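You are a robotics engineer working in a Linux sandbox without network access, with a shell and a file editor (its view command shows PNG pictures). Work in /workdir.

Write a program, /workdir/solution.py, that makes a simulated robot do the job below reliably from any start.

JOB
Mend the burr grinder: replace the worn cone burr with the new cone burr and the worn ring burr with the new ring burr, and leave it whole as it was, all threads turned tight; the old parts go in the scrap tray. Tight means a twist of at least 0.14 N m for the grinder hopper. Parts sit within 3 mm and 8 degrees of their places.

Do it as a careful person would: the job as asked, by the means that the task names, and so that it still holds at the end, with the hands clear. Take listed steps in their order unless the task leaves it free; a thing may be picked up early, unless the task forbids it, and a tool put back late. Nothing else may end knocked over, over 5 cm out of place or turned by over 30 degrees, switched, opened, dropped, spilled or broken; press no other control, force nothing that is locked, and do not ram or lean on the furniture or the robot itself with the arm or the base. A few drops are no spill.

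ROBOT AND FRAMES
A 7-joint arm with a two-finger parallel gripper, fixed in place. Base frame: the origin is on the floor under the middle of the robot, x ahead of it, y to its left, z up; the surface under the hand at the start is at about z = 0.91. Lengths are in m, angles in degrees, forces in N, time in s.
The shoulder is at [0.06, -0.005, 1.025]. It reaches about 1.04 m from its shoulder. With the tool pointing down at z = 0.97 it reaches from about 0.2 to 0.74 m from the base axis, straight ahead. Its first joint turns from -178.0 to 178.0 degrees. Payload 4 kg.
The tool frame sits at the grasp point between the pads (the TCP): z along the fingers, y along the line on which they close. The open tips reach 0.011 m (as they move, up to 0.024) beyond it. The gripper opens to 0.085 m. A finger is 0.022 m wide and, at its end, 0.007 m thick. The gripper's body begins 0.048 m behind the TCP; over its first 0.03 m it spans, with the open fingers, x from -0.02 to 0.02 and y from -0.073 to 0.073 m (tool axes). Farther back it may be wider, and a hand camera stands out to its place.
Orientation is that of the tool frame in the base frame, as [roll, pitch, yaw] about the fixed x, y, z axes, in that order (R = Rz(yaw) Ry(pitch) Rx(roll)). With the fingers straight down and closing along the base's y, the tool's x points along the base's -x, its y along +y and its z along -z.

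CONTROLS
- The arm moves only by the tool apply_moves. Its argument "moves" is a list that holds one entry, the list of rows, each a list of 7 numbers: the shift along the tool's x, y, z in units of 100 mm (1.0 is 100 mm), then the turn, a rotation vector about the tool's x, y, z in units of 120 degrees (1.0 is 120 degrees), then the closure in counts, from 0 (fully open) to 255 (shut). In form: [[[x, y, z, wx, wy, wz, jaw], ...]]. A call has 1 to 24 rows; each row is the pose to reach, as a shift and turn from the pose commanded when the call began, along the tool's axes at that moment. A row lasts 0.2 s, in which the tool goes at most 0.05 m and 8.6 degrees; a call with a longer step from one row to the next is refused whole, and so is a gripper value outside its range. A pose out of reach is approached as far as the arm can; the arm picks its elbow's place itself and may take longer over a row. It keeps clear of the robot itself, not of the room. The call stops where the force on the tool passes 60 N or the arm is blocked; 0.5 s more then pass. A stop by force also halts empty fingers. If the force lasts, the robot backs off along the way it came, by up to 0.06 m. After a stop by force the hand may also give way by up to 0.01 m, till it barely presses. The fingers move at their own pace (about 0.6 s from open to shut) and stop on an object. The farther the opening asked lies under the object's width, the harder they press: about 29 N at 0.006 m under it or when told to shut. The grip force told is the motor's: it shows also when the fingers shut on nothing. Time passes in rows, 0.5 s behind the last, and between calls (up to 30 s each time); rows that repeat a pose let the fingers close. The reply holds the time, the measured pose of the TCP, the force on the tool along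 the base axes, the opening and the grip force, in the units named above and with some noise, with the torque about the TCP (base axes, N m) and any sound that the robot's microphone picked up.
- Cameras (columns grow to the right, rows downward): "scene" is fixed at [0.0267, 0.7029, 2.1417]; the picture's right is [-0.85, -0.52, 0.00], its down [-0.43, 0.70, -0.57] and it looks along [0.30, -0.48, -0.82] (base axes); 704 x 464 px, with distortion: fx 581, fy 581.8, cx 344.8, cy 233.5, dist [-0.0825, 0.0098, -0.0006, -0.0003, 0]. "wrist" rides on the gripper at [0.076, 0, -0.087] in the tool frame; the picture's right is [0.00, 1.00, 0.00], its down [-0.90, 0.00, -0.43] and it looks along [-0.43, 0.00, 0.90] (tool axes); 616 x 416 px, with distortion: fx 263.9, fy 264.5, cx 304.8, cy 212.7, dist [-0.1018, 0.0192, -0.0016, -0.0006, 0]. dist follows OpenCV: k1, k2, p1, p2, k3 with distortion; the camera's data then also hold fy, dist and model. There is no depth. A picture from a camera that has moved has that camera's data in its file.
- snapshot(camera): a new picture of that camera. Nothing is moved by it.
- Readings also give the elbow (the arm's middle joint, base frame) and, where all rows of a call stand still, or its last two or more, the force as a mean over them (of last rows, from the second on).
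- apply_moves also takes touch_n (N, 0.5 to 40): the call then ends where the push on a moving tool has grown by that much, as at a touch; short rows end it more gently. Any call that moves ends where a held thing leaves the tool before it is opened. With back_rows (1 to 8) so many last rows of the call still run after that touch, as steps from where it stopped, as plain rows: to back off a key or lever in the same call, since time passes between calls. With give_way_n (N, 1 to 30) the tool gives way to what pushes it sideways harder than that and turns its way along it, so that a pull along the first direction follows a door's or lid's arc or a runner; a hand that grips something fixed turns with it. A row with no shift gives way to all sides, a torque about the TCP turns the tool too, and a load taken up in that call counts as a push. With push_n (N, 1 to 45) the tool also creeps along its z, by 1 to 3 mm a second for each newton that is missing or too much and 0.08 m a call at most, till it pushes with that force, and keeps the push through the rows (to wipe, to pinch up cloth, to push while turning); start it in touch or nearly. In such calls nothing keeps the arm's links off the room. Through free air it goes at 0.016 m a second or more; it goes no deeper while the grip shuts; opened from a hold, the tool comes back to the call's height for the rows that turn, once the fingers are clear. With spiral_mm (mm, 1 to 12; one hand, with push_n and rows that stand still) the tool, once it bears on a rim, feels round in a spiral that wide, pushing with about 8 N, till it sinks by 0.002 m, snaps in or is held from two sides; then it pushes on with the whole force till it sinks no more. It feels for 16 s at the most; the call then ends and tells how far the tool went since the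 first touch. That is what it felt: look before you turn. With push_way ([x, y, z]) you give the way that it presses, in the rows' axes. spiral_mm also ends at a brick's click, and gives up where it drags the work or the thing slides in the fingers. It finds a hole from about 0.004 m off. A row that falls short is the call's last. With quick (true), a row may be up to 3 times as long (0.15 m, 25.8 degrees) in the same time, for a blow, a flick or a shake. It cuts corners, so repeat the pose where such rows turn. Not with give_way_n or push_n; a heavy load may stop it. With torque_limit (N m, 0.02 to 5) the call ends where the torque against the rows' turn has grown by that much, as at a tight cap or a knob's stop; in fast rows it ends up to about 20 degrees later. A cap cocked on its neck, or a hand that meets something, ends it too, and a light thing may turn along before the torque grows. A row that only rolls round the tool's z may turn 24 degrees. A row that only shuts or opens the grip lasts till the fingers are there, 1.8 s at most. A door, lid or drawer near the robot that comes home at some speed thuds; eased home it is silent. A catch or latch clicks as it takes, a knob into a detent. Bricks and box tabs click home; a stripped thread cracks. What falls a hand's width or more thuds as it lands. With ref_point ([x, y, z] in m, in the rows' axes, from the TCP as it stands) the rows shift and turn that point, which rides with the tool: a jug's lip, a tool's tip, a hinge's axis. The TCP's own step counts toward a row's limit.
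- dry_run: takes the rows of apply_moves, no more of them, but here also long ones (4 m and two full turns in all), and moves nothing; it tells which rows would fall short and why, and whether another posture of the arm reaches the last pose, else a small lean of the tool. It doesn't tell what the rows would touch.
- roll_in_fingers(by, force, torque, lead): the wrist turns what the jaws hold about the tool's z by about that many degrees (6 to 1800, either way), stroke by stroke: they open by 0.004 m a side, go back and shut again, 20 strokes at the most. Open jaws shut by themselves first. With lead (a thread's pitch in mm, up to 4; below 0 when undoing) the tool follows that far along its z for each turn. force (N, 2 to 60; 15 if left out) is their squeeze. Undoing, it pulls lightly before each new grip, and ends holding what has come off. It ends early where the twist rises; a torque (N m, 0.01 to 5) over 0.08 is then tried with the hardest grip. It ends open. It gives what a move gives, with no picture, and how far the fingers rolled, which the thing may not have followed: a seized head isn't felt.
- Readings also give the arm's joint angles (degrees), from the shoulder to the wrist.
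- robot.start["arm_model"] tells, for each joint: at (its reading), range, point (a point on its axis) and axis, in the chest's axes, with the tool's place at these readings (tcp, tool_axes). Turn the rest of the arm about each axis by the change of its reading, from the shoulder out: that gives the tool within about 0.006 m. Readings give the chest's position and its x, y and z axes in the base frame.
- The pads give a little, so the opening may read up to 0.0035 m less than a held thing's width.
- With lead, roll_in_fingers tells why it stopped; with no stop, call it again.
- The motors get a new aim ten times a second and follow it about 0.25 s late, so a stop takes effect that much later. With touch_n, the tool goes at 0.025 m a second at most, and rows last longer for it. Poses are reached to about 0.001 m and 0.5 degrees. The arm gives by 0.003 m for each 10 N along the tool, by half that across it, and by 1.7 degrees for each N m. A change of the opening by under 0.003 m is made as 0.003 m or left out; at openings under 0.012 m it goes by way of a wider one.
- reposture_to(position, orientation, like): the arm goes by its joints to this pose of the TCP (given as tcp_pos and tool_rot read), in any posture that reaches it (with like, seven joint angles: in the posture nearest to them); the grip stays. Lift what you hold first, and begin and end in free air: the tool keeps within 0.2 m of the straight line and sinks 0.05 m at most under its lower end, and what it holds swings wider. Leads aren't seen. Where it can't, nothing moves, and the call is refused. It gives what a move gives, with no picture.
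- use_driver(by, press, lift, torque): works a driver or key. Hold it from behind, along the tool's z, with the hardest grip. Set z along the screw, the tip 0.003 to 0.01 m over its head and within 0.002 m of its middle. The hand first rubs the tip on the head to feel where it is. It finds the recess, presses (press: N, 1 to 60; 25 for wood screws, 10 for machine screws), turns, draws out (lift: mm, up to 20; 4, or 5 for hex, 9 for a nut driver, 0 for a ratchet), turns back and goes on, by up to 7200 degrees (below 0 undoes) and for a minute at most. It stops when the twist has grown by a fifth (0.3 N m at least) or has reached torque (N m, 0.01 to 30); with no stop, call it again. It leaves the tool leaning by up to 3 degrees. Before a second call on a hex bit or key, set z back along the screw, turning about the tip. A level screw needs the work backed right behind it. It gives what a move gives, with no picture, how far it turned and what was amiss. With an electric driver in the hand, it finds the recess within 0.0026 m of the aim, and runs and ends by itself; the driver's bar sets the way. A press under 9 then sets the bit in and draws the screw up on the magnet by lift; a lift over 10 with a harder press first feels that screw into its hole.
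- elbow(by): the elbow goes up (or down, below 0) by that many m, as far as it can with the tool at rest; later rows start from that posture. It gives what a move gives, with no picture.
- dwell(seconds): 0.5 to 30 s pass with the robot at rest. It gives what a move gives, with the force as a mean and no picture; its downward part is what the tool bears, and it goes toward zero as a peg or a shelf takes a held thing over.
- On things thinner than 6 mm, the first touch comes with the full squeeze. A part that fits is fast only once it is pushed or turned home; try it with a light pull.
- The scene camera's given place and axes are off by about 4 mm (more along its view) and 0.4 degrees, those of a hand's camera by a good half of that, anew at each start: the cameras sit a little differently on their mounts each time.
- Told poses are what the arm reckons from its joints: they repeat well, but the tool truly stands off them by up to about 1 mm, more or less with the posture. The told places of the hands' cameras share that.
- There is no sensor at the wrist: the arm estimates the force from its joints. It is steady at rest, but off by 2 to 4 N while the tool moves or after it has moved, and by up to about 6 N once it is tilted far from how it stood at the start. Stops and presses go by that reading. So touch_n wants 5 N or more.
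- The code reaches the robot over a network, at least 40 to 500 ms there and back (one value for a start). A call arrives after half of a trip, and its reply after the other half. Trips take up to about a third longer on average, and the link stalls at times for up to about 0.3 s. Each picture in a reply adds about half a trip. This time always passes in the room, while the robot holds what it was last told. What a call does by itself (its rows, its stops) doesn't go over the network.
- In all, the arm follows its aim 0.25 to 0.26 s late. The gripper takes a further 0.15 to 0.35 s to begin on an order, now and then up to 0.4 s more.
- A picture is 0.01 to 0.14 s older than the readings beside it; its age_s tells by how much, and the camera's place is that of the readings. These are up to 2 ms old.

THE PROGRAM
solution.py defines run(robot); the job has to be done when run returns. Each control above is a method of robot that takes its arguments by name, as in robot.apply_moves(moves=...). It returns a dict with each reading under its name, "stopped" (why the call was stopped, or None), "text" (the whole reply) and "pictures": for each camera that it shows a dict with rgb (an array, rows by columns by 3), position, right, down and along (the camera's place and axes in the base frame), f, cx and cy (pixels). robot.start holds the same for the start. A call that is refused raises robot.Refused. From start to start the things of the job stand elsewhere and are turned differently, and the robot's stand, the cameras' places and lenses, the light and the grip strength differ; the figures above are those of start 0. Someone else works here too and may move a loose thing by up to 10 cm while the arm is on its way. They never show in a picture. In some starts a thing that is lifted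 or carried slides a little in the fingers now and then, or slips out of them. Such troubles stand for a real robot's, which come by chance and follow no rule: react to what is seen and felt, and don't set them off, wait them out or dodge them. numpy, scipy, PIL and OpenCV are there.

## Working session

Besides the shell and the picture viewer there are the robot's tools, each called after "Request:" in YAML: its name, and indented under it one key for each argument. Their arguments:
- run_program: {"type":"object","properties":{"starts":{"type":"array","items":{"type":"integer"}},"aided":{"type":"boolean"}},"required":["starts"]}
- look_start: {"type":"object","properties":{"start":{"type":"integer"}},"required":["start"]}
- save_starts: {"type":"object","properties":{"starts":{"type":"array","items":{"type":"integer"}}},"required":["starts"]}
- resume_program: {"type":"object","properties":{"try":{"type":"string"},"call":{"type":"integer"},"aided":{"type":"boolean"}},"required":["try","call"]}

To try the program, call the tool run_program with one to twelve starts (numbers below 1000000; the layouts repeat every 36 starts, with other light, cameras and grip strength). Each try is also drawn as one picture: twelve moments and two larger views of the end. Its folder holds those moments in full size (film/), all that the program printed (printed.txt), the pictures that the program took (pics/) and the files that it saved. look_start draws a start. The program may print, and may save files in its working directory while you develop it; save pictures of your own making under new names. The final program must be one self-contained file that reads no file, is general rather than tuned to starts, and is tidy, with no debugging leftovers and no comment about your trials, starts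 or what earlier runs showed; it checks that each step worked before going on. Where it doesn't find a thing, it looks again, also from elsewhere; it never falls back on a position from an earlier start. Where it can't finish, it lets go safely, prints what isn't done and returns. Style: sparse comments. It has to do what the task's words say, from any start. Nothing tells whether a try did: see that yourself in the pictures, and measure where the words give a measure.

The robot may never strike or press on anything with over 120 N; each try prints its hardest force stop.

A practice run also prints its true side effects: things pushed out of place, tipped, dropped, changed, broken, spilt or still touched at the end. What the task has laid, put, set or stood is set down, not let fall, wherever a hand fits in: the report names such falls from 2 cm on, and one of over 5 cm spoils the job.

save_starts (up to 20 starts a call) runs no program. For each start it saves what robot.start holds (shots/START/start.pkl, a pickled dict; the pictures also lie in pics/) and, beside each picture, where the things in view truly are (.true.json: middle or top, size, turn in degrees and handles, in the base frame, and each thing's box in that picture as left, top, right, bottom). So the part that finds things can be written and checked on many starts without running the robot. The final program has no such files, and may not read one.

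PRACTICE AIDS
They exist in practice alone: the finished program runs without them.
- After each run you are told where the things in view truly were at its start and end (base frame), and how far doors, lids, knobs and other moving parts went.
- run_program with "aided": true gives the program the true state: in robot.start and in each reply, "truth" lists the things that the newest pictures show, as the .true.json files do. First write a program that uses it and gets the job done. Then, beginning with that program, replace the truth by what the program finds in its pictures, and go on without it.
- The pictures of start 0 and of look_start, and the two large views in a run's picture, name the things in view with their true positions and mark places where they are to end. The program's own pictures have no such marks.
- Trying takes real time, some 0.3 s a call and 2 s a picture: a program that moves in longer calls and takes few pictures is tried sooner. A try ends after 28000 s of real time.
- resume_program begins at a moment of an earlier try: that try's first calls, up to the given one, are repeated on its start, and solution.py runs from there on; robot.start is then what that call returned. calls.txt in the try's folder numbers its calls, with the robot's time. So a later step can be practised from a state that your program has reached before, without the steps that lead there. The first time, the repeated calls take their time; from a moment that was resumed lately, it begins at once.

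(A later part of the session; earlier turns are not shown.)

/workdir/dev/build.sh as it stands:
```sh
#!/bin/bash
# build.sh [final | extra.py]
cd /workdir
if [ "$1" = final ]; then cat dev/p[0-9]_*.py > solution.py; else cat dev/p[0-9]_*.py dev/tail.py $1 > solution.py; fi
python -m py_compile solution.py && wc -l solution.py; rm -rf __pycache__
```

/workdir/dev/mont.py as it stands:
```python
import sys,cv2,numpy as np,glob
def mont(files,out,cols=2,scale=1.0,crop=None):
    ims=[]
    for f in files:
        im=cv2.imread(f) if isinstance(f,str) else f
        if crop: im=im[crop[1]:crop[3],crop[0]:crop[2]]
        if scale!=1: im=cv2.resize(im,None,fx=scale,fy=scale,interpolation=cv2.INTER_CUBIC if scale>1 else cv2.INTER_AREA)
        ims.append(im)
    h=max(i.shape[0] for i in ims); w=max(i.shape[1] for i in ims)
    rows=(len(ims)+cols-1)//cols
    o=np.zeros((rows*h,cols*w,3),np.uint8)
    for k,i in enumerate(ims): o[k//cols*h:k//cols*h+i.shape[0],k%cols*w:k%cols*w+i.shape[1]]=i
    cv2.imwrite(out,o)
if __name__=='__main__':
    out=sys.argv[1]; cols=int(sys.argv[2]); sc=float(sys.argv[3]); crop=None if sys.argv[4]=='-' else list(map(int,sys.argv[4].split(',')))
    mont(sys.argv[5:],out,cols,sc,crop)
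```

```bash
cd /workdir; cat dev/p6_job.py
```

```text
# ---------------------------------------------------------------- the job

class Job:
    def __init__(self, robot):
        self.robot, self.hand = robot, Hand(robot)
        self.hopper = Part("hopper", HOPPER, fitted=True)
        self.worn_ring = Part("worn ring burr", RING, worn=True, fitted=True)
        self.worn_cone = Part("worn cone burr", CONE, worn=True, fitted=True)
        self.cone, self.ring = Part("new cone burr", CONE), Part("new ring burr", RING)
        self.room = Room([self.hopper, self.worn_ring, self.worn_cone, self.cone, self.ring])
        self.held, self.scrapped, self.on_thread = None, [], False
        self.body, self.seat_in_doubt = None, False

    def steps(self):
        return [("find the grinder", self.find_grinder),
                ("look over the counter", self.look_around),
                ("take off the hopper", self.take_off_hopper),
                ("put the worn ring burr in the tray", lambda: self.scrap(self.worn_ring, 1)),
                ("put the worn cone burr in the tray", lambda: self.scrap(self.worn_cone, -1)),
                ("fit the new cone burr", lambda: self.fit_burr(self.cone, self.insert_cone)),
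                ("fit the new ring burr", lambda: self.fit_burr(self.ring, self.insert_ring)),
                ("screw on the hopper", self.fit_hopper)]

    # ------------------------------------------------------------ getting about

    def cross(self, goal, creep=False):
        """Up and across to over the stance; a load is carried no higher than the things on the way make it."""
        hand, start = self.hand, self.hand.goal
        count = int(max(apart(start.pos, goal.pos) / 0.03, abs(goal.yaw - start.yaw) / 7.5)) + 1
        way = [start] + start.path_to(goal, 3 * count)
        lowest = min(start.pos[2] + 0.025, goal.pos[2]) if hand.load else max(start.pos[2], goal.pos[2])
        heights, unclear = np.full(len(way), lowest), np.arange(len(way))
        load = hand.load and hand.load.moved(np.eye(3), UP * 0.007)  # it may have slid down in the fingers
        while len(unclear) and heights.max() < 1.25:
            stances = [way[k].at_height(heights[k]) for k in unclear]
            clear = self.room.gaps(stances, hand.width, load, self.held).min(1) > 0.011
            if load:
                clear &= [load.moved(s.rot, s.pos).bottom > COUNTER + 0.043 for s in stances]
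            unclear = unclear[~clear]
            heights[unclear] += 0.01
        heights[[0, -1]] = np.maximum(heights[[0, -1]], [start.pos[2], goal.pos[2]])
        via = [way[k].at_height(min(heights[:k + 4].max(), heights[max(k - 3, 0):].max()))
               for k in range(0, len(way), 3)]
        if via[0].pos[2] > start.pos[2] + 0.001:
            hand.go(via[0], 0.025)
        if not creep:
            hand.go(via[-1], via=via[1:-1])
        elif hand.feel(via[-1], 12, via[1:-1]):
            raise Mishap("the hand met something on its way")

    def travel(self, goal):
        """Near a possible wall the hand turns where it has room and creeps the rest; it also creeps when low."""
        hand, room = self.hand, self.room
        if room.wall_gaps(hand.goal.path_to(goal, 20), hand.width).min() < 0.008:
            for stance in (hand.goal, goal):
                place = at(room.inward(stance.pos), stance.pos[2])
                self.cross(Stance(place, bearing(place) + stance.twist))
        self.cross(goal, creep=room.wall_gaps([goal], hand.width)[0] < 0.008)
        low = goal.at_height(max(goal.pos[2], 1.04))
        if hand.goal.pos[2] > low.pos[2] + 0.001 and room.gaps([low], hand.width, hand.load, self.held).min() > 0.003:
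            hand.go(low, 0.025)
        if hand.goal.pos[2] > goal.pos[2] + 0.001 and hand.feel(goal):
            raise Mishap("the hand met something on its way down")

    def untwist(self):
        hand, room = self.hand, self.room
        hand.move(hand.goal.at_height(1.22), 0.025)
        if room.walls is not None:
            toward = bearing(room.beside(-0.1, 0))
            with suppress(Mishap):
                self.travel(Stance(at(SHOULDER[:2] + 0.35 * unit(toward), 1.22), toward + hand.goal.twist))
        hand.plain_posture()

    def round_of_views(self, xy, z):
        """Four pictures, a quarter turn apart; they also calibrate the camera."""
        hand, room = self.hand, self.room
        mapped = room.walls is not None
        hand.open()
        if hand.twisted:
            self.untwist()
        xy = SHOULDER[:2] + unit(bearing(xy)) * np.clip(apart(xy, SHOULDER), 0.27, 0.62)
        place = at(room.inward(xy) if mapped else xy, z)
        twists = range(45, 316, 15) if hand.goal.twist < 180 else range(315, 44, -15)
        stances = [Stance(place, bearing(place) + twist) for twist in twists]
        if mapped:
            while room.gaps(stances, FULL_OPENING).min() < 0.012 and stances[0].pos[2] < 1.24:
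                stances = [s.raised(0.01) for s in stances]
            self.travel(stances[0])
        views = []
        for stance in stances[::6]:
            if views or not mapped:
                hand.go(stance)
            views.append(hand.look())
        hand.mount = calibrate(views)
        return views

    # ------------------------------------------------------------ looking

    def look_from_above(self):
        view = View(self.robot.snapshot(camera="scene")["pictures"]["scene"])
        hand = self.hand
        joints = [SHOULDER, np.array(hand.now["elbow"]), hand.pos - WRIST * hand.rot[:, 2], hand.pos - 0.06 * hand.rot[:, 2]]
        for a, b in zip(joints, joints[1:]):
            view = view.without(np.array([a, b])[:, None] + 0.05 * AROUND)
        return guess_grinder(view)

    def find_grinder(self):
        hand, high = self.hand, TRAVEL + 0.04
        hand.open()
        self.untwist()
        home, guesses = bearing(hand.pos), self.look_from_above()
        for side in (30, -30):
            if max(merit for merit, _ in guesses) < 0.75:
                place = at(SHOULDER[:2] + 0.3 * unit(home + side), high)
                hand.go(Stance(place, bearing(place) + 45))
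                guesses += self.look_from_above()
        likely = [xy for merit, xy in sorted(guesses, key=lambda guess: -guess[0])[:4] if merit > 0.5]
        others = [SHOULDER[:2] + reach * unit(home + side) for side in (0, 22, -22, 44) for reach in (0.38, 0.52)]
        for xy in likely + others:
            views = self.round_of_views(xy, high)
            foot, sharp = spot_hopper(views)
            if sharp > 0.45 and apart(foot, hand.pos) > 0.04:
                views = self.round_of_views(foot, high)
                foot, sharp = spot_hopper(views)
            if sharp > 0.53 and abs(foot[2] - DECK) < 0.02:
                self.room.place_grinder(foot, body_yaw(views, foot))
                self.room.note(CounterScan(views, self.room))
                return
        raise Mishap("the grinder is not in sight")

    def look_around(self):
        for left in (-0.19, 0.19):
            self.survey(self.room.beside(-0.09, left), TRAVEL)

    def survey(self, xy, z):
        """Looks round one spot and brings the room up to date; returns the loose parts that it saw."""
        room, views = self.room, self.round_of_views(xy, z)
        scan = CounterScan(views, room)
        room.note(scan)
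        room.find_leaflet()
        room.find_tray(views)
        return room.find_parts(scan, [p for p in room.parts if not p.fitted and p not in self.scrapped])

    def find(self, part):
        """Looks where the part was last, then all round the grinder, until it has a close view of it."""
        room = self.room
        places = [room.beside(*place) for place in ((-0.09, 0.19), (0, 0), (-0.09, -0.19), (-0.19, 0), (0.04, 0.18),
                                                    (0.03, -0.16), (-0.18, 0.28), (0.08, 0.3), (-0.18, -0.24))]
        if part.pose:
            places = [part.pose.middle] + sorted(places, key=lambda xy: apart(xy, part.pose.middle))
        for k, xy in enumerate(places):
            high = k > 0 or not part.pose or room.deck.covers(xy, 0.06)
            for _ in range(3):
                if part not in self.survey(xy, TRAVEL if high else 1.105):
                    break
                on_deck = part.pose.bottom > DECK - 0.02
                if apart(xy, part.pose.middle) < 0.035 and (on_deck or not high):
                    return part.pose
                xy, high = part.pose.middle, on_deck
            if k == 0 and apart(xy, room.axis) < 0.04 and self.feel_for(part) is not None:
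                return part.pose
        raise Lost(f"the {part.name} is not in sight")

    def centre_seat(self):
        """The rim of the worn ring burr gives the seat's axis most exactly."""
        room = self.room
        views = self.round_of_views(room.axis, DECK + 0.068)
        foot, sharp = fit_free(views, RING_RIM, at(room.axis, DECK), 0.012)
        if sharp < 0.5:
            raise Mishap("the worn ring burr is not on its seat")
        room.place_grinder(foot, room.yaw)
        self.body = fit_body(views, room.axis, room.yaw)[0]

    def follow_grinder(self):
        """Looks whether the grinder has been pushed since the seat was measured."""
        room = self.room
        body, yaw = fit_body(self.round_of_views(room.axis, DECK + 0.068), room.axis, room.yaw)
        if apart(body, self.body) > 0.0015:
            room.place_grinder(room.axis + body - self.body, yaw)
            self.body = body

    def feel_for(self, part):
        """With the fingertips on the part's top: how far it stands over its place on the seat, if it is there."""
        hand, shape = self.hand, part.shape
        width = 0.0 if shape is CONE else shape.width - 0.010
        level = DECK + shape.height + finger_length(width)
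        over = Stance(at(self.room.axis, level + 0.03), bearing(self.room.axis) + np.clip(hand.goal.twist, 45, 315))
        self.travel(over)
        hand.open(width)
        for _ in range(2):
            touched, height = hand.feel(over.at_height(level - 0.007), 6), hand.pos[2] - level
            if height < 0.003:
                break
        hand.rise(over.pos[2])
        if not touched or not -0.003 < height < 0.013:
            return None
        part.pose, part.steady = shape.standing(at(self.room.axis, DECK + height)), True
        return height

    # ------------------------------------------------------------ taking and putting down

    def take(self, part):
        hand = self.hand
        _, stance, width, opening = self.room.best_grip(part)
        hand.open(opening)
        above = stance.raised(part.pose.hoops()[..., 2].max() + 0.028 - stance.pos[2])
        self.travel(above)
        if self.has_gone(part):
            raise Mishap(f"the {part.name} is no longer where it was seen")
        part.failed_grips.append(stance)
        if hand.feel(stance):
            if hand.pos[2] > stance.pos[2] + 0.006:
                raise Mishap(f"the hand met something beside the {part.name}")
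            hand.rise(hand.pos[2] + 0.0025)
        if not -0.005 < hand.shut() - width < 0.009:
            raise Mishap(f"the fingers did not get hold of the {part.name}")
        part.failed_grips.pop()
        self.hold(part, part.pose)

    def hold(self, part, pose):
        self.hand.hold(pose)
        self.held, part.fitted = part, False

    def has_gone(self, part):
        """One look from close by. A part that was missed here before, and found again, is taken to be there."""
        pose = part.pose
        on_seat = apart(pose.foot, self.room.axis) < 0.003
        if pose.tilt > 10 or on_seat or (part.missed and apart(part.missed.middle, pose.middle) < 0.008):
            return False
        outline = CONE_OUTLINE if part.shape is CONE else part.shape.top
        foot, sharp = fit_level([self.hand.look()], outline, pose.foot, 0.008, pose.rot)
        part.missed = pose if sharp < 0.44 or apart(foot, pose.foot) > 0.005 else None
        return part.missed is not None

    def placements(self, xy, level, tilt):
        """Stances, all round, in which the load rests on the level with its middle over xy."""
        for twist in range(20, 341, 20):
            stance = Stance(at(xy, level + 0.05), bearing(xy) + twist, tuple(tilt))
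            load = self.hand.load.moved(stance.rot, np.zeros(3))
            yield replace(stance, pos=at(xy - load.middle[:2], level - load.bottom))

    def lower(self, stance):
        """Lowers the load until it is borne; tells whether that was at the expected height."""
        hand = self.hand
        return hand.feel(stance.raised(-0.012), 6) and hand.pos[2] < stance.pos[2] + 0.017

    def release(self):
        """Opens a little and draws the fingers back along their length."""
        hand = self.hand
        self.held.pose, self.held = hand.load.moved(hand.rot, hand.pos), None
        hand.open(hand.width + 0.016)
        here = replace(hand.goal, pos=hand.aim_pos)
        hand.go(replace(here, pos=here.pos - 0.055 * hand.rot[:, 2]), 0.02)

    def set_aside(self):
        """Stands the load on a roomy spot; if it cannot be righted in one go, it is laid down nearer to that."""
        hand, room, part = self.hand, self.room, self.held
        tilt = righting_tilt(hand.load.axis)
        if not can_right(tilt):
            tilt = (0, 60) if hand.load.axis[2] > 0.7 else hand.goal.tilt
        for _ in range(3):
            options = [(stance, cost + 3 * abs(stance.lean) + abs(stance.twist - 180) * (0.002 + abs(tilt[1]) / 3000))
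                       for xy, cost in room.roomy_spots(hand.pos, part) for stance in self.placements(xy, COUNTER, tilt)]
            if not options:
                break
            stances, costs = zip(*options)
            stance = stances[np.argmin(costs + room.cramp(stances, hand.width + 0.016, hand.load, part))]
            self.travel(stance.raised(0.035))
            if self.lower(stance):
                return self.release()
            room.bare[np.linalg.norm(room.grid.xy - stance.pos[:2], axis=-1) < 0.04] = False
            hand.rise(hand.pos[2] + 0.03)
        raise Mishap(f"there is no room to put the {part.name} down")

    def fetch(self, part):
        """Ends with the part hanging straight in the fingers."""
        for _ in range(5):
            self.find(part)
            self.take(part)
            if part.steady and self.hand.rot[2, 2] < np.cos(np.radians(178)):
                return
            self.set_aside()
        raise Mishap(f"the {part.name} does not come to stand straight")

    # ------------------------------------------------------------ taking the grinder apart

    def over_hopper(self, height):
        hand = self.hand
        stance = Stance.facing(at(self.room.axis, DECK + HOPPER.grip_height + height), bearing(self.room.axis) + 180)
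        hand.open()
        if apart(hand.pos, stance.pos) > 0.008:
            self.travel(stance.at_height(TRAVEL))
            if hand.feel(stance):
                raise Mishap("a finger met the hopper")
        hand.settle(stance)

    def lifts_off(self):
        """Tries the hopper with a light pull."""
        hand = self.hand
        if abs(hand.shut() - HOPPER.width) > 0.005:
            raise Mishap("the hopper is not between the fingers")
        return not hand.feel(hand.goal.raised(0.012), 6)

    def unscrew(self):
        """Ends with the hopper off its thread and in the fingers."""
        hand, told = self.hand, ""
        turned_by = 0 if self.hopper.fitted else 720
        for _ in range(8):
            self.over_hopper(0.006 * min(turned_by / 540, 1))
            if told or turned_by >= 720:
                if self.lifts_off():
                    break
                self.over_hopper(0.006 * min(turned_by / 540, 1))
            told = hand.roll(by=-240, lead=-4, force=25)
            turned_by += abs(hand.now["fingers rolled"])
            if "come off" in told:
                break
        else:
            raise Mishap("the hopper does not come off")
        self.hold(self.hopper, HOPPER.standing(hand.pos - UP * HOPPER.grip_height))

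    def take_off_hopper(self):
        hopper = self.hopper
        if not hopper.fitted and self.find(hopper).bottom < DECK - 0.02:
            return
        if hopper.pose.tilt < 10 and apart(hopper.pose.foot, self.room.axis) < 0.003:
            self.unscrew()
        else:
            self.take(hopper)
        self.set_aside()

    def scrap(self, part, end):
        hand, room = self.hand, self.room
        if not part.fitted:
            self.find(part)
        elif part is self.worn_ring:
            self.centre_seat()
        if not room.tray:
            self.seek_tray()
        self.take(part)
        tray = room.tray
        ends = [end] + [-end] * len(self.scrapped)
        tilt = righting_tilt(hand.load.axis) if abs(hand.load.axis[2]) > 0.8 else (0, 0)
        stances = [stance for side in ends for stance in self.placements(
            tray.middle[:2] + tray.rot[:2, 0] * 0.031 * side, COUNTER + 0.004, tilt if can_right(tilt) else (0, 0))]
        stance = stances[np.argmin(room.cramp(stances, hand.width + 0.016, hand.load, part))]
        self.travel(stance.raised(0.05))
        load = hand.load.moved(hand.rot, hand.pos)
        if not (room.tray_under(hand.look().without(load.hoops(1.2)), load.middle) and self.lower(stance)):
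            hand.rise(stance.pos[2] + 0.05)
            self.set_aside()
            room.tray = None
            raise Mishap("the tray is no longer where it was seen")
        self.release()
        self.scrapped.append(part)

    def seek_tray(self):
        for place in ((-0.09, -0.19), (-0.19, 0), (0.03, -0.2), (-0.18, -0.26), (-0.09, 0.19)):
            if self.room.find_tray(self.round_of_views(self.room.beside(*place), TRAVEL)):
                return
        raise Mishap("the scrap tray is not in sight")

    # ------------------------------------------------------------ putting it together

    def height_on_seat(self):
        return (self.hand.pos + self.hand.rot @ self.hand.load.foot)[2] - DECK

    def onto_seat(self, twist, hover):
        """Centres the held part over the seat and lowers it till it touches."""
        hand, axis = self.hand, self.room.axis

        def stance(height):
            upright = Stance(at(axis, DECK + height - FLIP[2] @ hand.load.foot), bearing(axis) + twist)
            return replace(upright, pos=at(axis, DECK + height) - upright.rot @ hand.load.foot)

        self.travel(stance(hover + 0.006))
        hand.settle(stance(hover))
        hand.feel(stance(-0.004), 5)

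    def work_in(self, sweep, sunk):
        """Turns the part under a light push, circling a little, until it has sunk that low or turns no more."""
        hand, blocked = self.hand, np.inf
        last = hand.goal.yaw - sweep
        for _ in range(sweep // 6):
            if self.height_on_seat() < sunk or hand.goal.yaw < last:
                break
            if hand.press(5, 8, -12, 0.0007, torque_limit=0.3):
                if blocked - hand.goal.yaw < 4:
                    break
                blocked = hand.goal.yaw
                hand.press(6, 6, 2)
        hand.press(8, 10)

    def feel_round(self):
        self.hand.press(8, 3, spiral_mm=4)
        self.hand.goal = replace(self.hand.goal, pos=self.hand.pos)

    def insert_cone(self):
        self.onto_seat(270, 0.034)
        self.work_in(70, 0.009)
        if self.height_on_seat() > 0.009:
            self.feel_round()
            self.work_in(70, 0.009)
        if self.height_on_seat() > 0.014:
            raise Mishap("the new cone burr does not find its shaft")
        # The hexagon has play: turn against one side of it, then back to the middle.
        self.hand.press(5, 10, -28)
        self.hand.press(5, 5, 11)

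    def insert_ring(self):
        self.onto_seat(290, 0.026)
        self.work_in(200, self.height_on_seat() - 0.003)
        if self.height_on_seat() > 0.023:
            raise Mishap("the new ring burr does not find its slots")

    def sits(self, part):
        """Feels whether the part is down in its place."""
        height = self.feel_for(part)
        if height is None:
            raise Mishap(f"the {part.name} is not on the seat")
        part.fitted = height < 0.003
        self.seat_in_doubt = not part.fitted
        return part.fitted

    def fetch_for_seat(self, part):
        if self.seat_in_doubt:
            self.follow_grinder()
        self.fetch(part)
        self.seat_in_doubt = True

    def fit_burr(self, part, insert):
        self.fetch_for_seat(part)
        for _ in range(3):
            insert()
            self.release()
            if self.sits(part):
                return
            self.take(part)
        raise Mishap(f"the {part.name} does not go down into its place")

    def fit_hopper(self):
        hand, hopper = self.hand, self.hopper
        if self.on_thread:
            self.unscrew()
            self.on_thread = False
            self.set_aside()
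        self.fetch_for_seat(hopper)
        self.onto_seat(180, 0.042)
        if self.height_on_seat() > 0.011:
            self.feel_round()
        if self.height_on_seat() > 0.02:
            raise Mishap("the hopper does not find its thread")
        hopper.pose, self.on_thread, self.held = HOPPER.standing(at(self.room.axis, DECK)), True, None
        for k in range(5):
            if k:
                self.over_hopper(0.0)
            if "torque asked" in hand.roll(by=240, lead=4, torque=0.3, force=25):
                if self.sits(hopper):
                    return
                break
        raise Mishap("the hopper does not come tight")

    # ------------------------------------------------------------ after a mishap

    def recover(self):
        """Ends with empty fingers, clear of everything."""
        hand = self.hand
        hand.goal = hand.stance
        if hand.load:
            if hand.fell_short:
                self.untwist()
            self.set_aside()
        elif self.held:
            level = DECK if self.room.deck.covers(hand.pos) else COUNTER
            self.held.pose, self.held = self.held.shape.standing(at(hand.pos, level)), None
        if hand.jaw == 255:
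            hand.open(hand.width + 0.016)
        if hand.twisted:
            self.untwist()
        hand.rise(max(hand.goal.pos[2], TRAVEL))

    def let_go(self):
        hand = self.hand
        if hand.load:
            hand.feel(hand.stance.at_height(COUNTER), 6)
            self.release()
        hand.move(hand.stance.at_height(TRAVEL + 0.04))
        hand.open()


def run(robot):
    job = Job(robot)
    steps, trouble = job.steps(), None
    mishaps = 0
    while steps and mishaps < 8:
        try:
            if trouble:
                job.recover()
            steps[0][1]()
            steps, trouble, mishaps = steps[1:], None, 0
        except (Mishap, robot.Refused) as error:
            trouble, mishaps = error, mishaps + (4 if isinstance(error, Lost) else 1)
    if steps:
        try:
            job.let_go()
        except (Mishap, robot.Refused) as error:
            print(f"Could not withdraw: {error}.")
        print(f"Stopped because {trouble}. Not done: {'; '.join(name for name, _ in steps)}.")
    else:
        print("The grinder is mended.")
```

```bash
cd /workdir; dev/build.sh; df -h /workdir | tail -1; nproc
```

```text
1805 solution.py
/dev/vda        252G  1.9G   80G   3% /
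2
```

Request:
run_program:
  starts: [63,65,66,67,69,70,71,37,39,41,43,46]
  aided: true

```text
start 63: the program ran to its end; ended at 494 s after 196 calls; force stops 0; side effects: none; picture: runs/026_start63/film.png
truly, at the start (base frame, m): new cone burr middle [0.244, 0.181, 0.932], turned -29.0 degrees; new ring burr middle [0.527, 0.341, 0.923], turned -139.0 degrees; grinder hopper middle [0.45, 0.1, 1.099], turned -90.0 degrees; scrap tray top [0.415, -0.083, 0.914], turned -70.0 degrees; scrap tray middle [0.415, -0.083, 0.924], turned -70.0 degrees; burr grinder middle [0.438, 0.1, 0.994], turned -90.0 degrees; grinder leaflet middle [0.657, 0.042, 1.043], turned -86.0 degrees
truly, at the end (base frame, m): new cone burr middle [0.45, 0.1, 1.082], turned 30.0 degrees; new ring burr middle [0.45, 0.1, 1.073], turned -90.0 degrees; grinder hopper middle [0.45, 0.1, 1.099], turned -151.0 degrees; worn cone burr middle [0.427, -0.111, 0.936], turned -177.0 degrees; worn ring burr middle [0.404, -0.054, 0.927], turned -169.0 degrees; scrap tray top [0.415, -0.083, 0.914], turned -70.0 degrees; burr grinder middle [0.438, 0.1, 0.994], turned -90.0 degrees; grinder leaflet middle [0.657, 0.042, 1.043], turned -86.0 degrees; scrap tray middle [0.415, -0.083, 0.924], turned -70.0 degrees; spares pad middle [0.38, 0.3, 0.912], turned -90.0 degrees
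truly, parts that move: tap lever turns from 0 (shut) to 40 (open) degrees: 0 at the start, 0 to 0 on the way, 0 at the end
The grinder is mended.
196 calls

start 65: the program ran to its end; ended at 519 s after 226 calls; force stops 0; side effects: none; picture: runs/026_start65/film.png
truly, at the start (base frame, m): new cone burr middle [0.495, 0.232, 0.932], turned -17.0 degrees; new ring burr middle [0.267, 0.107, 0.923], turned -134.0 degrees; grinder hopper middle [0.45, 0.1, 1.099], turned -77.0 degrees; worn cone burr middle [0.45, 0.1, 1.082], turned -90.0 degrees; worn ring burr middle [0.45, 0.1, 1.073], turned -90.0 degrees; scrap tray top [0.414, -0.077, 0.914], turned -110.0 degrees; burr grinder middle [0.438, 0.1, 0.994], turned -90.0 degrees; grinder leaflet middle [0.643, 0.077, 1.043], turned -93.0 degrees; scrap tray middle [0.414, -0.077, 0.924], turned -110.0 degrees; spares pad middle [0.38, 0.3, 0.912], turned -90.0 degrees
truly, at the end (base frame, m): new cone burr middle [0.45, 0.1, 1.082], turned 30.0 degrees; new ring burr middle [0.45, 0.1, 1.073], turned -91.0 degrees; grinder hopper middle [0.45, 0.1, 1.099], turned -133.0 degrees; worn cone burr middle [0.404, -0.105, 0.936], turned 143.0 degrees; worn ring burr middle [0.426, -0.048, 0.927], turned 133.0 degrees; scrap tray top [0.414, -0.077, 0.914], turned -110.0 degrees; burr grinder middle [0.438, 0.1, 0.994], turned -90.0 degrees; grinder leaflet middle [0.643, 0.077, 1.043], turned -93.0 degrees; scrap tray middle [0.414, -0.077, 0.924], turned -110.0 degrees; spares pad middle [0.38, 0.3, 0.912], turned -90.0 degrees
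truly, parts that move: sink unit cupboard door turns from 0 (shut) to 94 (open) degrees: 0 at the start, 0 to 0 on the way, 0 at the end
The grinder is mended.
226 calls !! Mishap in take: the new cone burr is no longer where it was seen

start 66: the program ran to its end; ended at 858 s after 393 calls; force stops 0; side effects: none; picture: runs/026_start66/film.png
truly, at the start (base frame, m): new cone burr middle [0.493, 0.329, 0.932], turned -87.0 degrees; new ring burr middle [0.309, 0.153, 0.923], turned -131.0 degrees; grinder hopper middle [0.45, 0.05, 1.099], turned -90.0 degrees; scrap tray top [0.392, -0.118, 0.914], turned -85.0 degrees; scrap tray middle [0.392, -0.118, 0.924], turned -85.0 degrees; burr grinder middle [0.438, 0.05, 0.994], turned -90.0 degrees; grinder leaflet middle [0.669, 0.072, 1.043], turned -85.0 degrees
truly, at the end (base frame, m): new ring burr middle [0.258, 0.216, 0.923], turned 179.0 degrees; grinder hopper middle [0.245, 0.268, 0.949], turned 74.0 degrees; worn cone burr middle [0.395, -0.15, 0.936], turned -5.0 degrees; worn ring burr middle [0.389, -0.089, 0.927], turned -175.0 degrees; scrap tray top [0.392, -0.118, 0.914], turned -85.0 degrees; spares pad middle [0.38, 0.25, 0.912], turned -90.0 degrees; burr grinder middle [0.438, 0.05, 0.994], turned -90.0 degrees
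truly, parts that move: tap spout turns from 0 (shut) to 60 (open) degrees: 0 at the start, 0 to 0 on the way, 0 at the end; tap lever turns from 0 (shut) to 40 (open) degrees: 0 at the start, 0 to 0 on the way, 0 at the end
Stopped because the new ring burr is not in sight. Not done: fit the new ring burr; screw on the hopper.
393 calls !! Mishap in cross: a part slipped out of the fingers|!! Mishap in take: the new ring burr is no longer where it was seen|!! Lost in find: the new ring burr is not in sight|!! Lost in find: the new ring burr is not in sight

start 67: the program ran to its end; ended at 639 s after 282 calls; force stops 0; side effects: none; picture: runs/026_start67/film.png
truly, at the start (base frame, m): new cone burr middle [0.502, 0.244, 0.932], turned -127.0 degrees; new ring burr middle [0.515, 0.329, 0.923], turned 64.0 degrees; grinder hopper middle [0.45, 0.05, 1.099], turned -90.0 degrees; worn cone burr middle [0.45, 0.05, 1.082], turned -90.0 degrees; worn ring burr middle [0.45, 0.05, 1.073], turned -90.0 degrees; scrap tray top [0.461, -0.164, 0.914], turned -87.0 degrees; burr grinder middle [0.438, 0.05, 0.994], turned -90.0 degrees; grinder leaflet middle [0.66, -0.046, 1.043], turned -94.0 degrees; spares pad middle [0.38, 0.25, 0.912], turned -90.0 degrees; scrap tray middle [0.461, -0.164, 0.924], turned -87.0 degrees
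truly, at the end (base frame, m): new cone burr middle [0.45, 0.05, 1.082], turned 90.0 degrees; new ring burr middle [0.45, 0.05, 1.073], turned 90.0 degrees; grinder hopper middle [0.45, 0.05, 1.099], turned -143.0 degrees; worn cone burr middle [0.462, -0.193, 0.936], turned 174.0 degrees; worn ring burr middle [0.457, -0.132, 0.927], turned 0.0 degrees; scrap tray top [0.461, -0.164, 0.914], turned -87.0 degrees; burr grinder middle [0.438, 0.05, 0.994], turned -90.0 degrees; grinder leaflet middle [0.66, -0.046, 1.043], turned -94.0 degrees; scrap tray middle [0.461, -0.164, 0.924], turned -87.0 degrees; spares pad middle [0.379, 0.248, 0.912], turned -88.0 degrees
truly, parts that move: tap lever turns from 0 (shut) to 40 (open) degrees: 0 at the start, 0 to 0 on the way, 0 at the end; tap spout turns from 0 (shut) to 60 (open) degrees: 0 at the start, 0 to 0 on the way, 0 at the end
The grinder is mended.
282 calls !! Mishap in cross: a part slipped out of the fingers|!! MOVED spares pad [0.38, 0.25, 0.912] -90.0 -> [0.379, 0.248, 0.912] -88.0

start 69: the program ran to its end; ended at 508 s after 216 calls; force stops 0; side effects: none; picture: runs/026_start69/film.png
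truly, at the start (base frame, m): new cone burr middle [0.285, 0.157, 0.932], turned -168.0 degrees; new ring burr middle [0.578, 0.173, 0.923], turned 121.0 degrees; grinder hopper middle [0.5, 0.0, 1.099], turned -90.0 degrees; scrap tray top [0.523, -0.169, 0.914], turned -84.0 degrees; burr grinder middle [0.488, 0.0, 0.994], turned -90.0 degrees; spares pad middle [0.43, 0.2, 0.912], turned -90.0 degrees; scrap tray middle [0.523, -0.169, 0.924], turned -84.0 degrees; grinder leaflet middle [0.731, -0.058, 1.043], turned -91.0 degrees
truly, at the end (base frame, m): new cone burr middle [0.5, 0.0, 1.082], turned -150.0 degrees; new ring burr middle [0.5, 0.0, 1.073], turned 89.0 degrees; grinder hopper middle [0.5, 0.0, 1.099], turned -147.0 degrees; worn cone burr middle [0.524, -0.2, 0.936], turned -173.0 degrees; worn ring burr middle [0.518, -0.138, 0.927], turned -167.0 degrees; scrap tray top [0.523, -0.169, 0.914], turned -84.0 degrees; burr grinder middle [0.487, 0.0, 0.994], turned -90.0 degrees; grinder leaflet middle [0.731, -0.058, 1.043], turned -91.0 degrees; scrap tray middle [0.523, -0.169, 0.924], turned -84.0 degrees; spares pad middle [0.43, 0.2, 0.912], turned -90.0 degrees
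truly, parts that move: tap lever turns from 0 (shut) to 40 (open) degrees: 0 at the start, 0 to 0 on the way, 0 at the end
The grinder is mended.
216 calls

start 70: the program ran to its end; ended at 575 s after 231 calls; force stops 0; side effects: none; picture: runs/026_start70/film.png
truly, at the start (base frame, m): new cone burr middle [0.291, -0.011, 0.932], turned -136.0 degrees; new ring burr middle [0.416, 0.194, 0.927], turned -58.0 degrees; grinder hopper middle [0.5, -0.05, 1.099], turned -90.0 degrees; scrap tray top [0.502, -0.289, 0.914], turned -114.0 degrees; burr grinder middle [0.488, -0.05, 0.994], turned -90.0 degrees; spares pad middle [0.471, 0.167, 0.912], turned -92.0 degrees; scrap tray middle [0.502, -0.289, 0.924], turned -114.0 degrees; grinder leaflet middle [0.71, -0.046, 1.043], turned -92.0 degrees
truly, at the end (base frame, m): new cone burr middle [0.5, -0.05, 1.082], turned -90.0 degrees; new ring burr middle [0.5, -0.05, 1.073], turned -91.0 degrees; grinder hopper middle [0.5, -0.05, 1.099], turned -144.0 degrees; worn cone burr middle [0.488, -0.317, 0.936], turned -17.0 degrees; worn ring burr middle [0.513, -0.26, 0.927], turned -30.0 degrees; scrap tray top [0.502, -0.289, 0.914], turned -114.0 degrees; burr grinder middle [0.488, -0.05, 0.994], turned -90.0 degrees; grinder leaflet middle [0.71, -0.046, 1.043], turned -92.0 degrees; spares pad middle [0.471, 0.167, 0.912], turned -92.0 degrees; scrap tray middle [0.502, -0.289, 0.924], turned -114.0 degrees
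The grinder is mended.
231 calls

start 71: the program ran to its end; ended at 628 s after 239 calls; force stops 0; side effects: none; picture: runs/026_start71/film.png
truly, at the start (base frame, m): new cone burr middle [0.596, -0.191, 0.932], turned 66.0 degrees; new ring burr middle [0.476, -0.273, 0.926], turned -72.0 degrees; grinder hopper middle [0.389, -0.389, 1.099], turned -135.0 degrees; scrap tray top [0.199, -0.523, 0.914], turned -118.0 degrees; spares pad middle [0.433, -0.209, 0.912], turned -116.0 degrees
truly, at the end (base frame, m): new cone burr middle [0.389, -0.389, 1.082], turned 105.0 degrees; new ring burr middle [0.389, -0.389, 1.073], turned -133.0 degrees; grinder hopper middle [0.389, -0.389, 1.099], turned -17.0 degrees; worn cone burr middle [0.185, -0.551, 0.936], turned -18.0 degrees; worn ring burr middle [0.213, -0.496, 0.927], turned 142.0 degrees; scrap tray top [0.199, -0.523, 0.914], turned -118.0 degrees; burr grinder middle [0.38, -0.38, 0.994], turned -135.0 degrees; grinder leaflet middle [0.533, -0.519, 1.043], turned -140.0 degrees; spares pad middle [0.433, -0.209, 0.912], turned -116.0 degrees; scrap tray middle [0.199, -0.523, 0.924], turned -118.0 degrees
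truly, parts that move: tap spout turns from 0 (shut) to 60 (open) degrees: 0 at the start, 0 to 0 on the way, 0 at the end; tap lever turns from 0 (shut) to 40 (open) degrees: 0 at the start, 0 to 0 on the way, 0 at the end
The grinder is mended.
239 calls

start 37: the program ran to its end; ended at 935 s after 345 calls; force stops 0; side effects: none; picture: runs/026_start37/film.png
truly, at the start (base frame, m): new cone burr middle [0.333, 0.17, 0.934], turned -159.0 degrees; new ring burr middle [0.482, 0.133, 0.926], turned 124.0 degrees; grinder hopper middle [0.45, 0.0, 1.099], turned -90.0 degrees; scrap tray top [0.376, -0.171, 0.914], turned -100.0 degrees; burr grinder middle [0.438, 0.0, 0.994], turned -90.0 degrees; scrap tray middle [0.376, -0.171, 0.924], turned -100.0 degrees; spares pad middle [0.425, 0.187, 0.912], turned -106.0 degrees; grinder leaflet middle [0.645, -0.062, 1.043], turned -85.0 degrees
truly, at the end (base frame, m): new cone burr middle [0.45, -0.035, 1.074], turned 29.0 degrees; new ring burr middle [0.482, 0.133, 0.926], turned 124.0 degrees; grinder hopper middle [0.234, 0.245, 0.949], turned 85.0 degrees; worn cone burr middle [0.372, -0.202, 0.936], turned -3.0 degrees; worn ring burr middle [0.382, -0.141, 0.927], turned 162.0 degrees; scrap tray top [0.376, -0.171, 0.914], turned -100.0 degrees; spares pad middle [0.425, 0.187, 0.912], turned -106.0 degrees; burr grinder middle [0.438, 0.0, 0.994], turned -90.0 degrees
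truly, parts that move: tap spout turns from 0 (shut) to 60 (open) degrees: 0 at the start, 0 to 0 on the way, 0 at the end; tap lever turns from 0 (shut) to 40 (open) degrees: 0 at the start, 0 to 0 on the way, 0 at the end
Stopped because the new cone burr is not in sight. Not done: fit the new cone burr; fit the new ring burr; screw on the hopper.
345 calls !! Mishap in cross: a part slipped out of the fingers|!! Lost in find: the new cone burr is not in sight|!! Lost in find: the new cone burr is not in sight

start 39: the program ran to its end; ended at 530 s after 210 calls; force stops 0; side effects: none; picture: runs/026_start39/film.png
truly, at the start (base frame, m): new cone burr middle [0.387, 0.207, 0.932], turned 44.0 degrees; new ring burr middle [0.499, 0.385, 0.923], turned -135.0 degrees; grinder hopper middle [0.55, 0.1, 1.099], turned -90.0 degrees; scrap tray top [0.506, -0.104, 0.914], turned -76.0 degrees; scrap tray middle [0.506, -0.104, 0.924], turned -76.0 degrees; burr grinder middle [0.538, 0.1, 0.994], turned -90.0 degrees; grinder leaflet middle [0.756, -0.016, 1.043], turned -94.0 degrees
truly, at the end (base frame, m): new cone burr middle [0.55, 0.1, 1.082], turned 90.0 degrees; new ring burr middle [0.55, 0.1, 1.073], turned -91.0 degrees; grinder hopper middle [0.55, 0.1, 1.099], turned -153.0 degrees; worn cone burr middle [0.515, -0.134, 0.936], turned 3.0 degrees; worn ring burr middle [0.499, -0.074, 0.927], turned -170.0 degrees; scrap tray top [0.506, -0.104, 0.914], turned -76.0 degrees; burr grinder middle [0.537, 0.1, 0.994], turned -90.0 degrees; grinder leaflet middle [0.756, -0.016, 1.043], turned -94.0 degrees; scrap tray middle [0.506, -0.104, 0.924], turned -76.0 degrees; spares pad middle [0.48, 0.3, 0.912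], turned -90.0 degrees
truly, parts that move: tap spout turns from 0 (shut) to 60 (open) degrees: 0 at the start, 0 to 0 on the way, 0 at the end; tap lever turns from 0 (shut) to 40 (open) degrees: 0 at the start, 0 to 0 on the way, 0 at the end
The grinder is mended.
210 calls

start 41: the program ran to its end; ended at 791 s after 304 calls; force stops 0; side effects: none; picture: runs/026_start41/film.png
truly, at the start (base frame, m): new cone burr middle [0.584, 0.17, 0.932], turned -156.0 degrees; new ring burr middle [0.681, 0.254, 0.923], turned -118.0 degrees; grinder hopper middle [0.6, 0.05, 1.099], turned -90.0 degrees; scrap tray top [0.503, -0.149, 0.914], turned -105.0 degrees; burr grinder middle [0.588, 0.05, 0.994], turned -90.0 degrees; scrap tray middle [0.503, -0.149, 0.924], turned -105.0 degrees; spares pad middle [0.53, 0.25, 0.912], turned -90.0 degrees
truly, at the end (base frame, m): new cone burr middle [0.6, 0.05, 1.082], turned -150.0 degrees; new ring burr middle [0.6, 0.05, 1.073], turned -92.0 degrees; grinder hopper middle [0.6, 0.05, 1.099], turned -152.0 degrees; worn cone burr middle [0.496, -0.178, 0.936], turned 158.0 degrees; worn ring burr middle [0.512, -0.118, 0.927], turned 144.0 degrees; scrap tray top [0.503, -0.149, 0.914], turned -105.0 degrees; burr grinder middle [0.588, 0.05, 0.994], turned -90.0 degrees; grinder leaflet middle [0.81, -0.032, 1.043], turned -87.0 degrees; spares pad middle [0.53, 0.25, 0.912], turned -90.0 degrees; scrap tray middle [0.503, -0.149, 0.924], turned -105.0 degrees
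truly, parts that move: tap lever turns from 0 (shut) to 40 (open) degrees: 0 at the start, 0 to 0 on the way, 0 at the end; tap spout turns from 0 (shut) to 60 (open) degrees: 0 at the start, 0 to 0 on the way, 0 at the end
The grinder is mended.
304 calls !! Mishap in take: the new cone burr is no longer where it was seen|!! Mishap in fit_burr: the arm fell short

start 43: the program ran to its end; ended at 692 s after 264 calls; force stops 0; side effects: none; picture: runs/026_start43/film.png
truly, at the start (base frame, m): new cone burr middle [0.292, 0.247, 0.935], turned 108.0 degrees; new ring burr middle [0.469, 0.334, 0.923], turned -35.0 degrees; grinder hopper middle [0.45, 0.1, 1.099], turned -90.0 degrees; scrap tray top [0.439, -0.111, 0.914], turned -88.0 degrees; scrap tray middle [0.439, -0.111, 0.924], turned -88.0 degrees; burr grinder middle [0.438, 0.1, 0.994], turned -90.0 degrees; grinder leaflet middle [0.649, 0.155, 1.043], turned -86.0 degrees
truly, at the end (base frame, m): new cone burr middle [0.45, 0.1, 1.082], turned 151.0 degrees; new ring burr middle [0.45, 0.1, 1.073], turned -91.0 degrees; grinder hopper middle [0.45, 0.1, 1.099], turned 5.0 degrees; worn cone burr middle [0.44, -0.143, 0.936], turned -2.0 degrees; worn ring burr middle [0.438, -0.081, 0.927], turned 168.0 degrees; scrap tray top [0.439, -0.111, 0.914], turned -88.0 degrees; burr grinder middle [0.437, 0.1, 0.994], turned -90.0 degrees; grinder leaflet middle [0.649, 0.155, 1.043], turned -86.0 degrees; scrap tray middle [0.439, -0.111, 0.924], turned -88.0 degrees; spares pad middle [0.308, 0.301, 0.912], turned -127.0 degrees
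truly, parts that move: tap spout turns from 0 (shut) to 60 (open) degrees: 0 at the start, 0 to 0 on the way, 0 at the end; tap lever turns from 0 (shut) to 40 (open) degrees: 0 at the start, 0 to 0 on the way, 0 at the end
The grinder is mended.
264 calls !! Mishap in cross: a part slipped out of the fingers

start 46: the program ran to its end; ended at 493 s after 217 calls; force stops 0; side effects: none; picture: runs/026_start46/film.png
truly, at the start (base frame, m): new cone burr middle [0.464, 0.237, 0.936], turned -145.0 degrees; new ring burr middle [0.608, 0.24, 0.923], turned -13.0 degrees; grinder hopper middle [0.55, 0.1, 1.099], turned -90.0 degrees; worn cone burr middle [0.55, 0.1, 1.082], turned -90.0 degrees; scrap tray top [0.538, -0.059, 0.914], turned -96.0 degrees; burr grinder middle [0.538, 0.1, 0.994], turned -90.0 degrees; scrap tray middle [0.538, -0.059, 0.924], turned -96.0 degrees; spares pad middle [0.462, 0.259, 0.912], turned -118.0 degrees; grinder leaflet middle [0.78, 0.073, 1.043], turned -91.0 degrees
truly, at the end (base frame, m): new cone burr middle [0.55, 0.1, 1.082], turned -89.0 degrees; new ring burr middle [0.55, 0.1, 1.073], turned -91.0 degrees; grinder hopper middle [0.55, 0.1, 1.099], turned -149.0 degrees; worn cone burr middle [0.534, -0.09, 0.936], turned 169.0 degrees; worn ring burr middle [0.542, -0.028, 0.927], turned 157.0 degrees; scrap tray top [0.538, -0.059, 0.914], turned -96.0 degrees; burr grinder middle [0.538, 0.1, 0.994], turned -90.0 degrees; grinder leaflet middle [0.78, 0.073, 1.043], turned -91.0 degrees; scrap tray middle [0.538, -0.059, 0.924], turned -96.0 degrees; spares pad middle [0.462, 0.259, 0.912], turned -118.0 degrees
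The grinder is mended.
217 calls
```

```bash
cd /workdir; export OMP_NUM_THREADS=1 OPENBLAS_NUM_THREADS=1; cat dev/tr.sh dev/cases.py dev/ev.py dev/dbg.py dev/lib.py; python dev/cases.py 026 | tail -3
```

```text
#!/bin/bash
# tr.sh run from to [exclude]
awk -v a=$2 -v b=$3 '{ if (substr($0,1,4) ~ /[0-9]/) n=substr($0,1,4)+0; if (n>=a && n<=b) print }' /workdir/runs/$1/trace.txt | grep -vE "${4:-find_tray}" | sed 's/  */ /g; s/the force on the tool changed by as much as was asked; th[a-z]*//; s/apply_moves //; s/tilt \[-*0.0, -*0.0\]//' | cut -c1-${5:-150}
# caches every survey of the recorded runs: files, calibrated cameras, truth
exec(open('/workdir/dev/lib.py').read())
import re,os
from multiprocessing import Pool
def one(d):
    run=os.path.basename(d); out=f'/workdir/dev/cases/{run}.pkl'
    if os.path.exists(out) or not os.path.exists(d+'/rec.pkl'): return
    R=full(run); C=[]; known={}; done=0
    for l in open(d+'/trace.txt'):
        m=re.match(r'\s*(\d+)\s+\S+\s+survey:',l)
        if not m: continue
        k=int(m[1]); vs=rround(R,k)
        for i in range(done,k+1):
            for t in R[i][2].get('truth') or []:
                if 'size' in t: known[t['name']]=t
        done=k; truth={}
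        for v in vs: truth.update(v.truth)
        ks=[i for i in range(k+1) if R[i][0]=='snapshot'][-4:]
        C.append(dict(run=run,k=k,truth=truth,known=dict(known),views=[dict(pic=R[i][2]['pictures']['wrist'],pos=v.pos,rot=v.rot,tcp=v.tcp,tool=v.tool) for i,v in zip(ks,vs)]))
    pickle.dump(C,open(out,'wb'))
os.makedirs('/workdir/dev/cases',exist_ok=True)
cv2.setNumThreads(1)
with Pool(2) as p: p.map(one,[d for a in sys.argv[1:] for d in sorted(glob.glob(f'/workdir/runs/{a}*'))],1)
# offline check of the part finder: ev.py [all | hard | run:k ...]
exec(open('/workdir/dev/lib.py').read())
from multiprocessing import Pool
cv2.setNumThreads(1)
NAMES={'hopper':'grinder hopper'}
def setup(c):
    parts=[Part("hopper",HOPPER),Part("worn ring burr",RING,worn=True),Part("worn cone burr",CONE,worn=True),Part("new cone burr",CONE),Part("new ring burr",RING)]
    room=Room(parts); K=c['known']; g=K['burr grinder']; ax=np.array(g['centre'][:2])+0.0125*unit(g['yaw']+90)
    for p in parts:
        t=K.get(NAMES.get(p.name,p.name))
        p.fitted=(t is None and p.worn) or (t is not None and apart(t['centre'],ax)<0.004 and t['tilt']<3)
    room.place_grinder(ax+[0.001,-0.001],g['yaw']+90.5)
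    t=K.get('scrap tray')
    if t: room.tray=Block(at(t.get('centre') or t['top'],COUNTER+0.002),(0.067,0.057,0.002),turned(t['yaw']))
    return room,parts
def one(c):
    t0=time.time(); room,parts=setup(c); vs=cviews(c); scan=CounterScan(vs,room)
    if 'only' in c:
        for p in parts:
            n=NAMES.get(p.name,p.name)
            if n not in c['only'] and not p.fitted: p.pose=Pose(p.shape,np.array(c['known'].get(n,{'centre':[0,0,0]})['centre']),UP)
        parts=[p for p in parts if NAMES.get(p.name,p.name) in c['only']]
    seen=room.find_parts(scan,[p for p in parts if not p.fitted]); mid=np.mean([v.pos for v in vs],0); out=[]
    for p in parts:
        if p.fitted: continue
        t=c['known'].get(NAMES.get(p.name,p.name)); d=apart(t['centre'],mid)*1000 if t else 999
        G=np.round((np.array(t['centre'][:2])-room.axis)@axes(room.yaw)*1000).astype(int).tolist() if t else None
        out.append(dict(run=c['run'],k=c['k'],name=p.name,d=d,z=vs[0].tcp[2],G=G,t=t,pose=(p.pose.middle,p.pose.tilt,heading(p.pose.axis),p.pose.score,p.steady) if p in seen else None,time=time.time()-t0))
    return out
def line_(o):
    t=o['t']; s='%s:%d %s d%.0f z%.0f G%s'%(o['run'].replace('_start','_'),o['k'],o['name'].replace(' burr',''),o['d'],o['z']*1000,o['G'])+(' T%d'%t['tilt'] if t else '')
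    if o['pose']: m,tl,h,sc,st=o['pose']; s+=' -> err %s tilt %.0f>%.0f sc %.2f'%(np.round((m-t['centre'])*1000).astype(int).tolist() if t else np.round(m,2),tl,h,sc)
    return s
def kind(o):
    t=o['t']
    if not o['pose']: return 'miss'
    if not t: return 'false'
    e=np.linalg.norm(o['pose'][0]-t['centre']); dt=abs(o['pose'][1]-t['tilt'])
    return 'false' if e>0.025 else 'ok' if e<(0.005 if o['d']<60 else 0.012) and dt<16 else 'poor'
def odd(c):
    mid=np.mean([v['pos'] for v in c['views']],0)
    return [(n,tuple(np.round(t['centre'],2)),round(apart(t['centre'],mid)*25),round(mid[2]*30)) for n,t in c['truth'].items() if ('burr' in n or 'hopper' in n) and n!='burr grinder' and apart(t['centre'],mid)<0.12 and (t['tilt']>3 or 'worn' in n or (t['centre'][2]>1 and 'hopper' not in n))]
if __name__=='__main__':
    C=cases(); a=sys.argv[1:]
    if a[0]=='hard':
        had=set(); keep=[]
        for c in C:
            if a[1:] and not any(c['run'].replace('_start','_').startswith(x) for x in a[1:]): continue
            new={(c['run'],*o) for o in odd(c)}-had; had|=new
            if new: keep.append(dict(c,only=[o[1] for o in new]))
        C=keep
    elif a[0]!='all': C=[c for c in C if any(c['run'].replace('_start','_').startswith(x) if ':' not in x else x=='%s:%d'%(c['run'].replace('_start','_'),c['k']) for x in a)]
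    with Pool(2) as p: O=[o for r in p.map(one,C,1) for o in r]
    pickle.dump(O,open('/tmp/O.pkl','wb'))
    from collections import Counter
    for lo,hi in ((0,60),(60,120),(120,200),(200,9999)): print(lo,hi,dict(Counter(kind(o) for o in O if lo<=o['d']<hi)))
    print(len(C),'cases; time',np.mean([o['time'] for o in O]).round(1))
    for o in O:
        if kind(o)=='false' or (kind(o)!='ok' and o['d']<120) or ':' in a[0]: print(kind(o),line_(o))
# dbg.py run:k:part ... -> evidence maps and candidate fits
import sys; args=sys.argv[1:]; __name__='m'
exec(open('/workdir/dev/ev.py').read())
ims=[]; got=[]
_p=Evidence.poses
def poses(self,*a): r=_p(self,*a); got.append((self,r)); return r
Evidence.poses=poses
for a in args:
    run,k,n=a.split(':'); c=case(run.replace('_','_start'),int(k)); room,parts=setup(c); vs=cviews(c); scan=CounterScan(vs,room)
    part=[p for p in parts if ''.join(w[0] for w in p.name.split()[:2])==n][0]; t=c['known'][NAMES.get(part.name,part.name)]; p=np.array(t['centre']); got.clear()
    room.parts=[part]; room.find_parts(scan,[part]); ev,ps=got[-1 if p[2]>1.03 else 0]
    print(a,'T',t['tilt'],t['yaw'],' | '.join('%s t%.0f>%.0f %.2f'%(np.round((q.middle-p)*1000).astype(int).tolist(),q.tilt,heading(q.axis),q.score) for q in ps))
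    best=min(ps,key=lambda q:apart(q.middle,p)) if ps else None
    for v,m in zip(ev.views,ev.maps):
        g=Grid(v.onto(p,ev.grid.z),0.055,0.11/179.5,ev.grid.z)
        im=np.uint8(v.colours(g.points).clip(0,255))[...,::-1].copy(); e=cv2.cvtColor(np.uint8(127+127*sample(m[...,0].copy(),ev.grid.cells(g.points))),cv2.COLOR_GRAY2BGR)
        if best:
            for h in g.cells(v.onto(best.hoops(),g.z)): cv2.polylines(e,[np.int32(h)],True,(0,0,255),1)
        ims+=[im,e]
mont(ims,'v/a.png',8,1)
import pickle,glob,sys,time
sys.path.insert(0,'/workdir/dev')
from mont import mont
for _f in sorted(glob.glob('/workdir/dev/p[0-9]_*.py')): exec(compile(open(_f).read(),_f,'exec'))
STARTS=[1,2,5,6,7,8,9,10,20,23,35]
def load(s): return pickle.load(open(glob.glob(f'/workdir/runs/01[23]_start{s}/log.pkl')[0],'rb'))
def T(e,n):
    r=[t for t in e['truth'] if t['name']==n]
    return r[0] if r else None
def tagged(L,tag): return [e for e in L if e['tag']==tag]
def crop(v,p,half,size=130):
    u=v.pixels(np.array(p)); s=size/(2*half*v.focal[0]/np.linalg.norm(np.array(p)-v.pos))
    M=np.array([[s,0,size/2-s*u[0]],[0,s,size/2-s*u[1]]])
    return cv2.warpAffine(v.rgb[:,:,::-1],M,(size,size),flags=cv2.INTER_CUBIC).clip(0,255).astype(np.uint8)
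class H:
    def __init__(s,e): s.pos,s.rot,s.width=e['tcp'],e['rot'],e['width']
def V(e,m=None):
    v=View(e['pic'],np.zeros(6) if m is None else m)
    if e['pic']['rgb'].shape[1]<700: v.hide_gripper(e['tcp'],e['rot'],e['width']/2)
    return v
import json
def shot(s):
    d=pickle.load(open(f'/workdir/shots/{s}/start.pkl','rb'))
    t=[t for f in glob.glob(f'/workdir/shots/{s}/**/*.true.json',recursive=True) for t in (lambda j: j if isinstance(j,list) else j.get('things',[]))(json.load(open(f)))]
    return d,{x['name']:x for x in t}
np.set_printoptions(precision=2,suppress=True,linewidth=200)
def rec(run):
    d=glob.glob(f'/workdir/runs/{run}*')[0] if not run.startswith('/') else run
    R=pickle.load(open(d+'/rec.pkl','rb')); files=sorted(glob.glob(d+'/pics/*.png')); return d,R,files
def full(run):
    """records with pictures restored; index = call number"""
    d,R,files=rec(run); files=[f for f in files if not f.split('/')[-1].startswith('000_')]
    files.sort(key=lambda f:int(f.split('/')[-1].split('_')[0])); it=iter(files); last=R[0][2]
    for n,kw,r in R[1:]:
        if n=='snapshot':
            for p in r['pictures'].values(): p['file']=next(it)
            r['hand']=last
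        elif 'tcp_pos' in r: last=r
    return R
def rview(R,k,mount=np.zeros(6)):
    r=R[k][2]; (cam,p),=r['pictures'].items(); p=dict(p,rgb=cv2.imread(p['file'])[:,:,::-1]); v=View(p,mount); h=r['hand']
    v.tcp=np.array(h['tcp_pos']); v.tool=Rotation.from_euler('xyz',h['tool_rot'],degrees=True).as_matrix()
    if cam=='wrist': v.hide_gripper(v.tcp,v.tool,h['grip_width']/2)
    v.truth={t['name']:t for t in r.get('truth') or [] if 'size' in t}
    return v
def rround(R,k):
    """the round that ends at call k"""
    ks=[i for i in range(k+1) if R[i][0]=='snapshot'][-4:]; vs=[rview(R,i) for i in ks]; calibrate(vs); return vs
def cases(pat='*'): return [c for f in sorted(glob.glob(f'/workdir/dev/cases/{pat}.pkl')) for c in pickle.load(open(f,'rb'))]
def case(run,k): return [c for c in cases(run) if c['k']==k][0]
def cviews(c):
    vs=[]
    for d in c['views']:
        v=View(dict(d['pic'],rgb=cv2.imread(d['pic']['file'])[:,:,::-1])); v.pos,v.rot=d['pos'],d['rot']; v.tcp=d['tcp']; v.hide_gripper(d['tcp'],d['tool'],0.0425); vs.append(v)
    return vs
```

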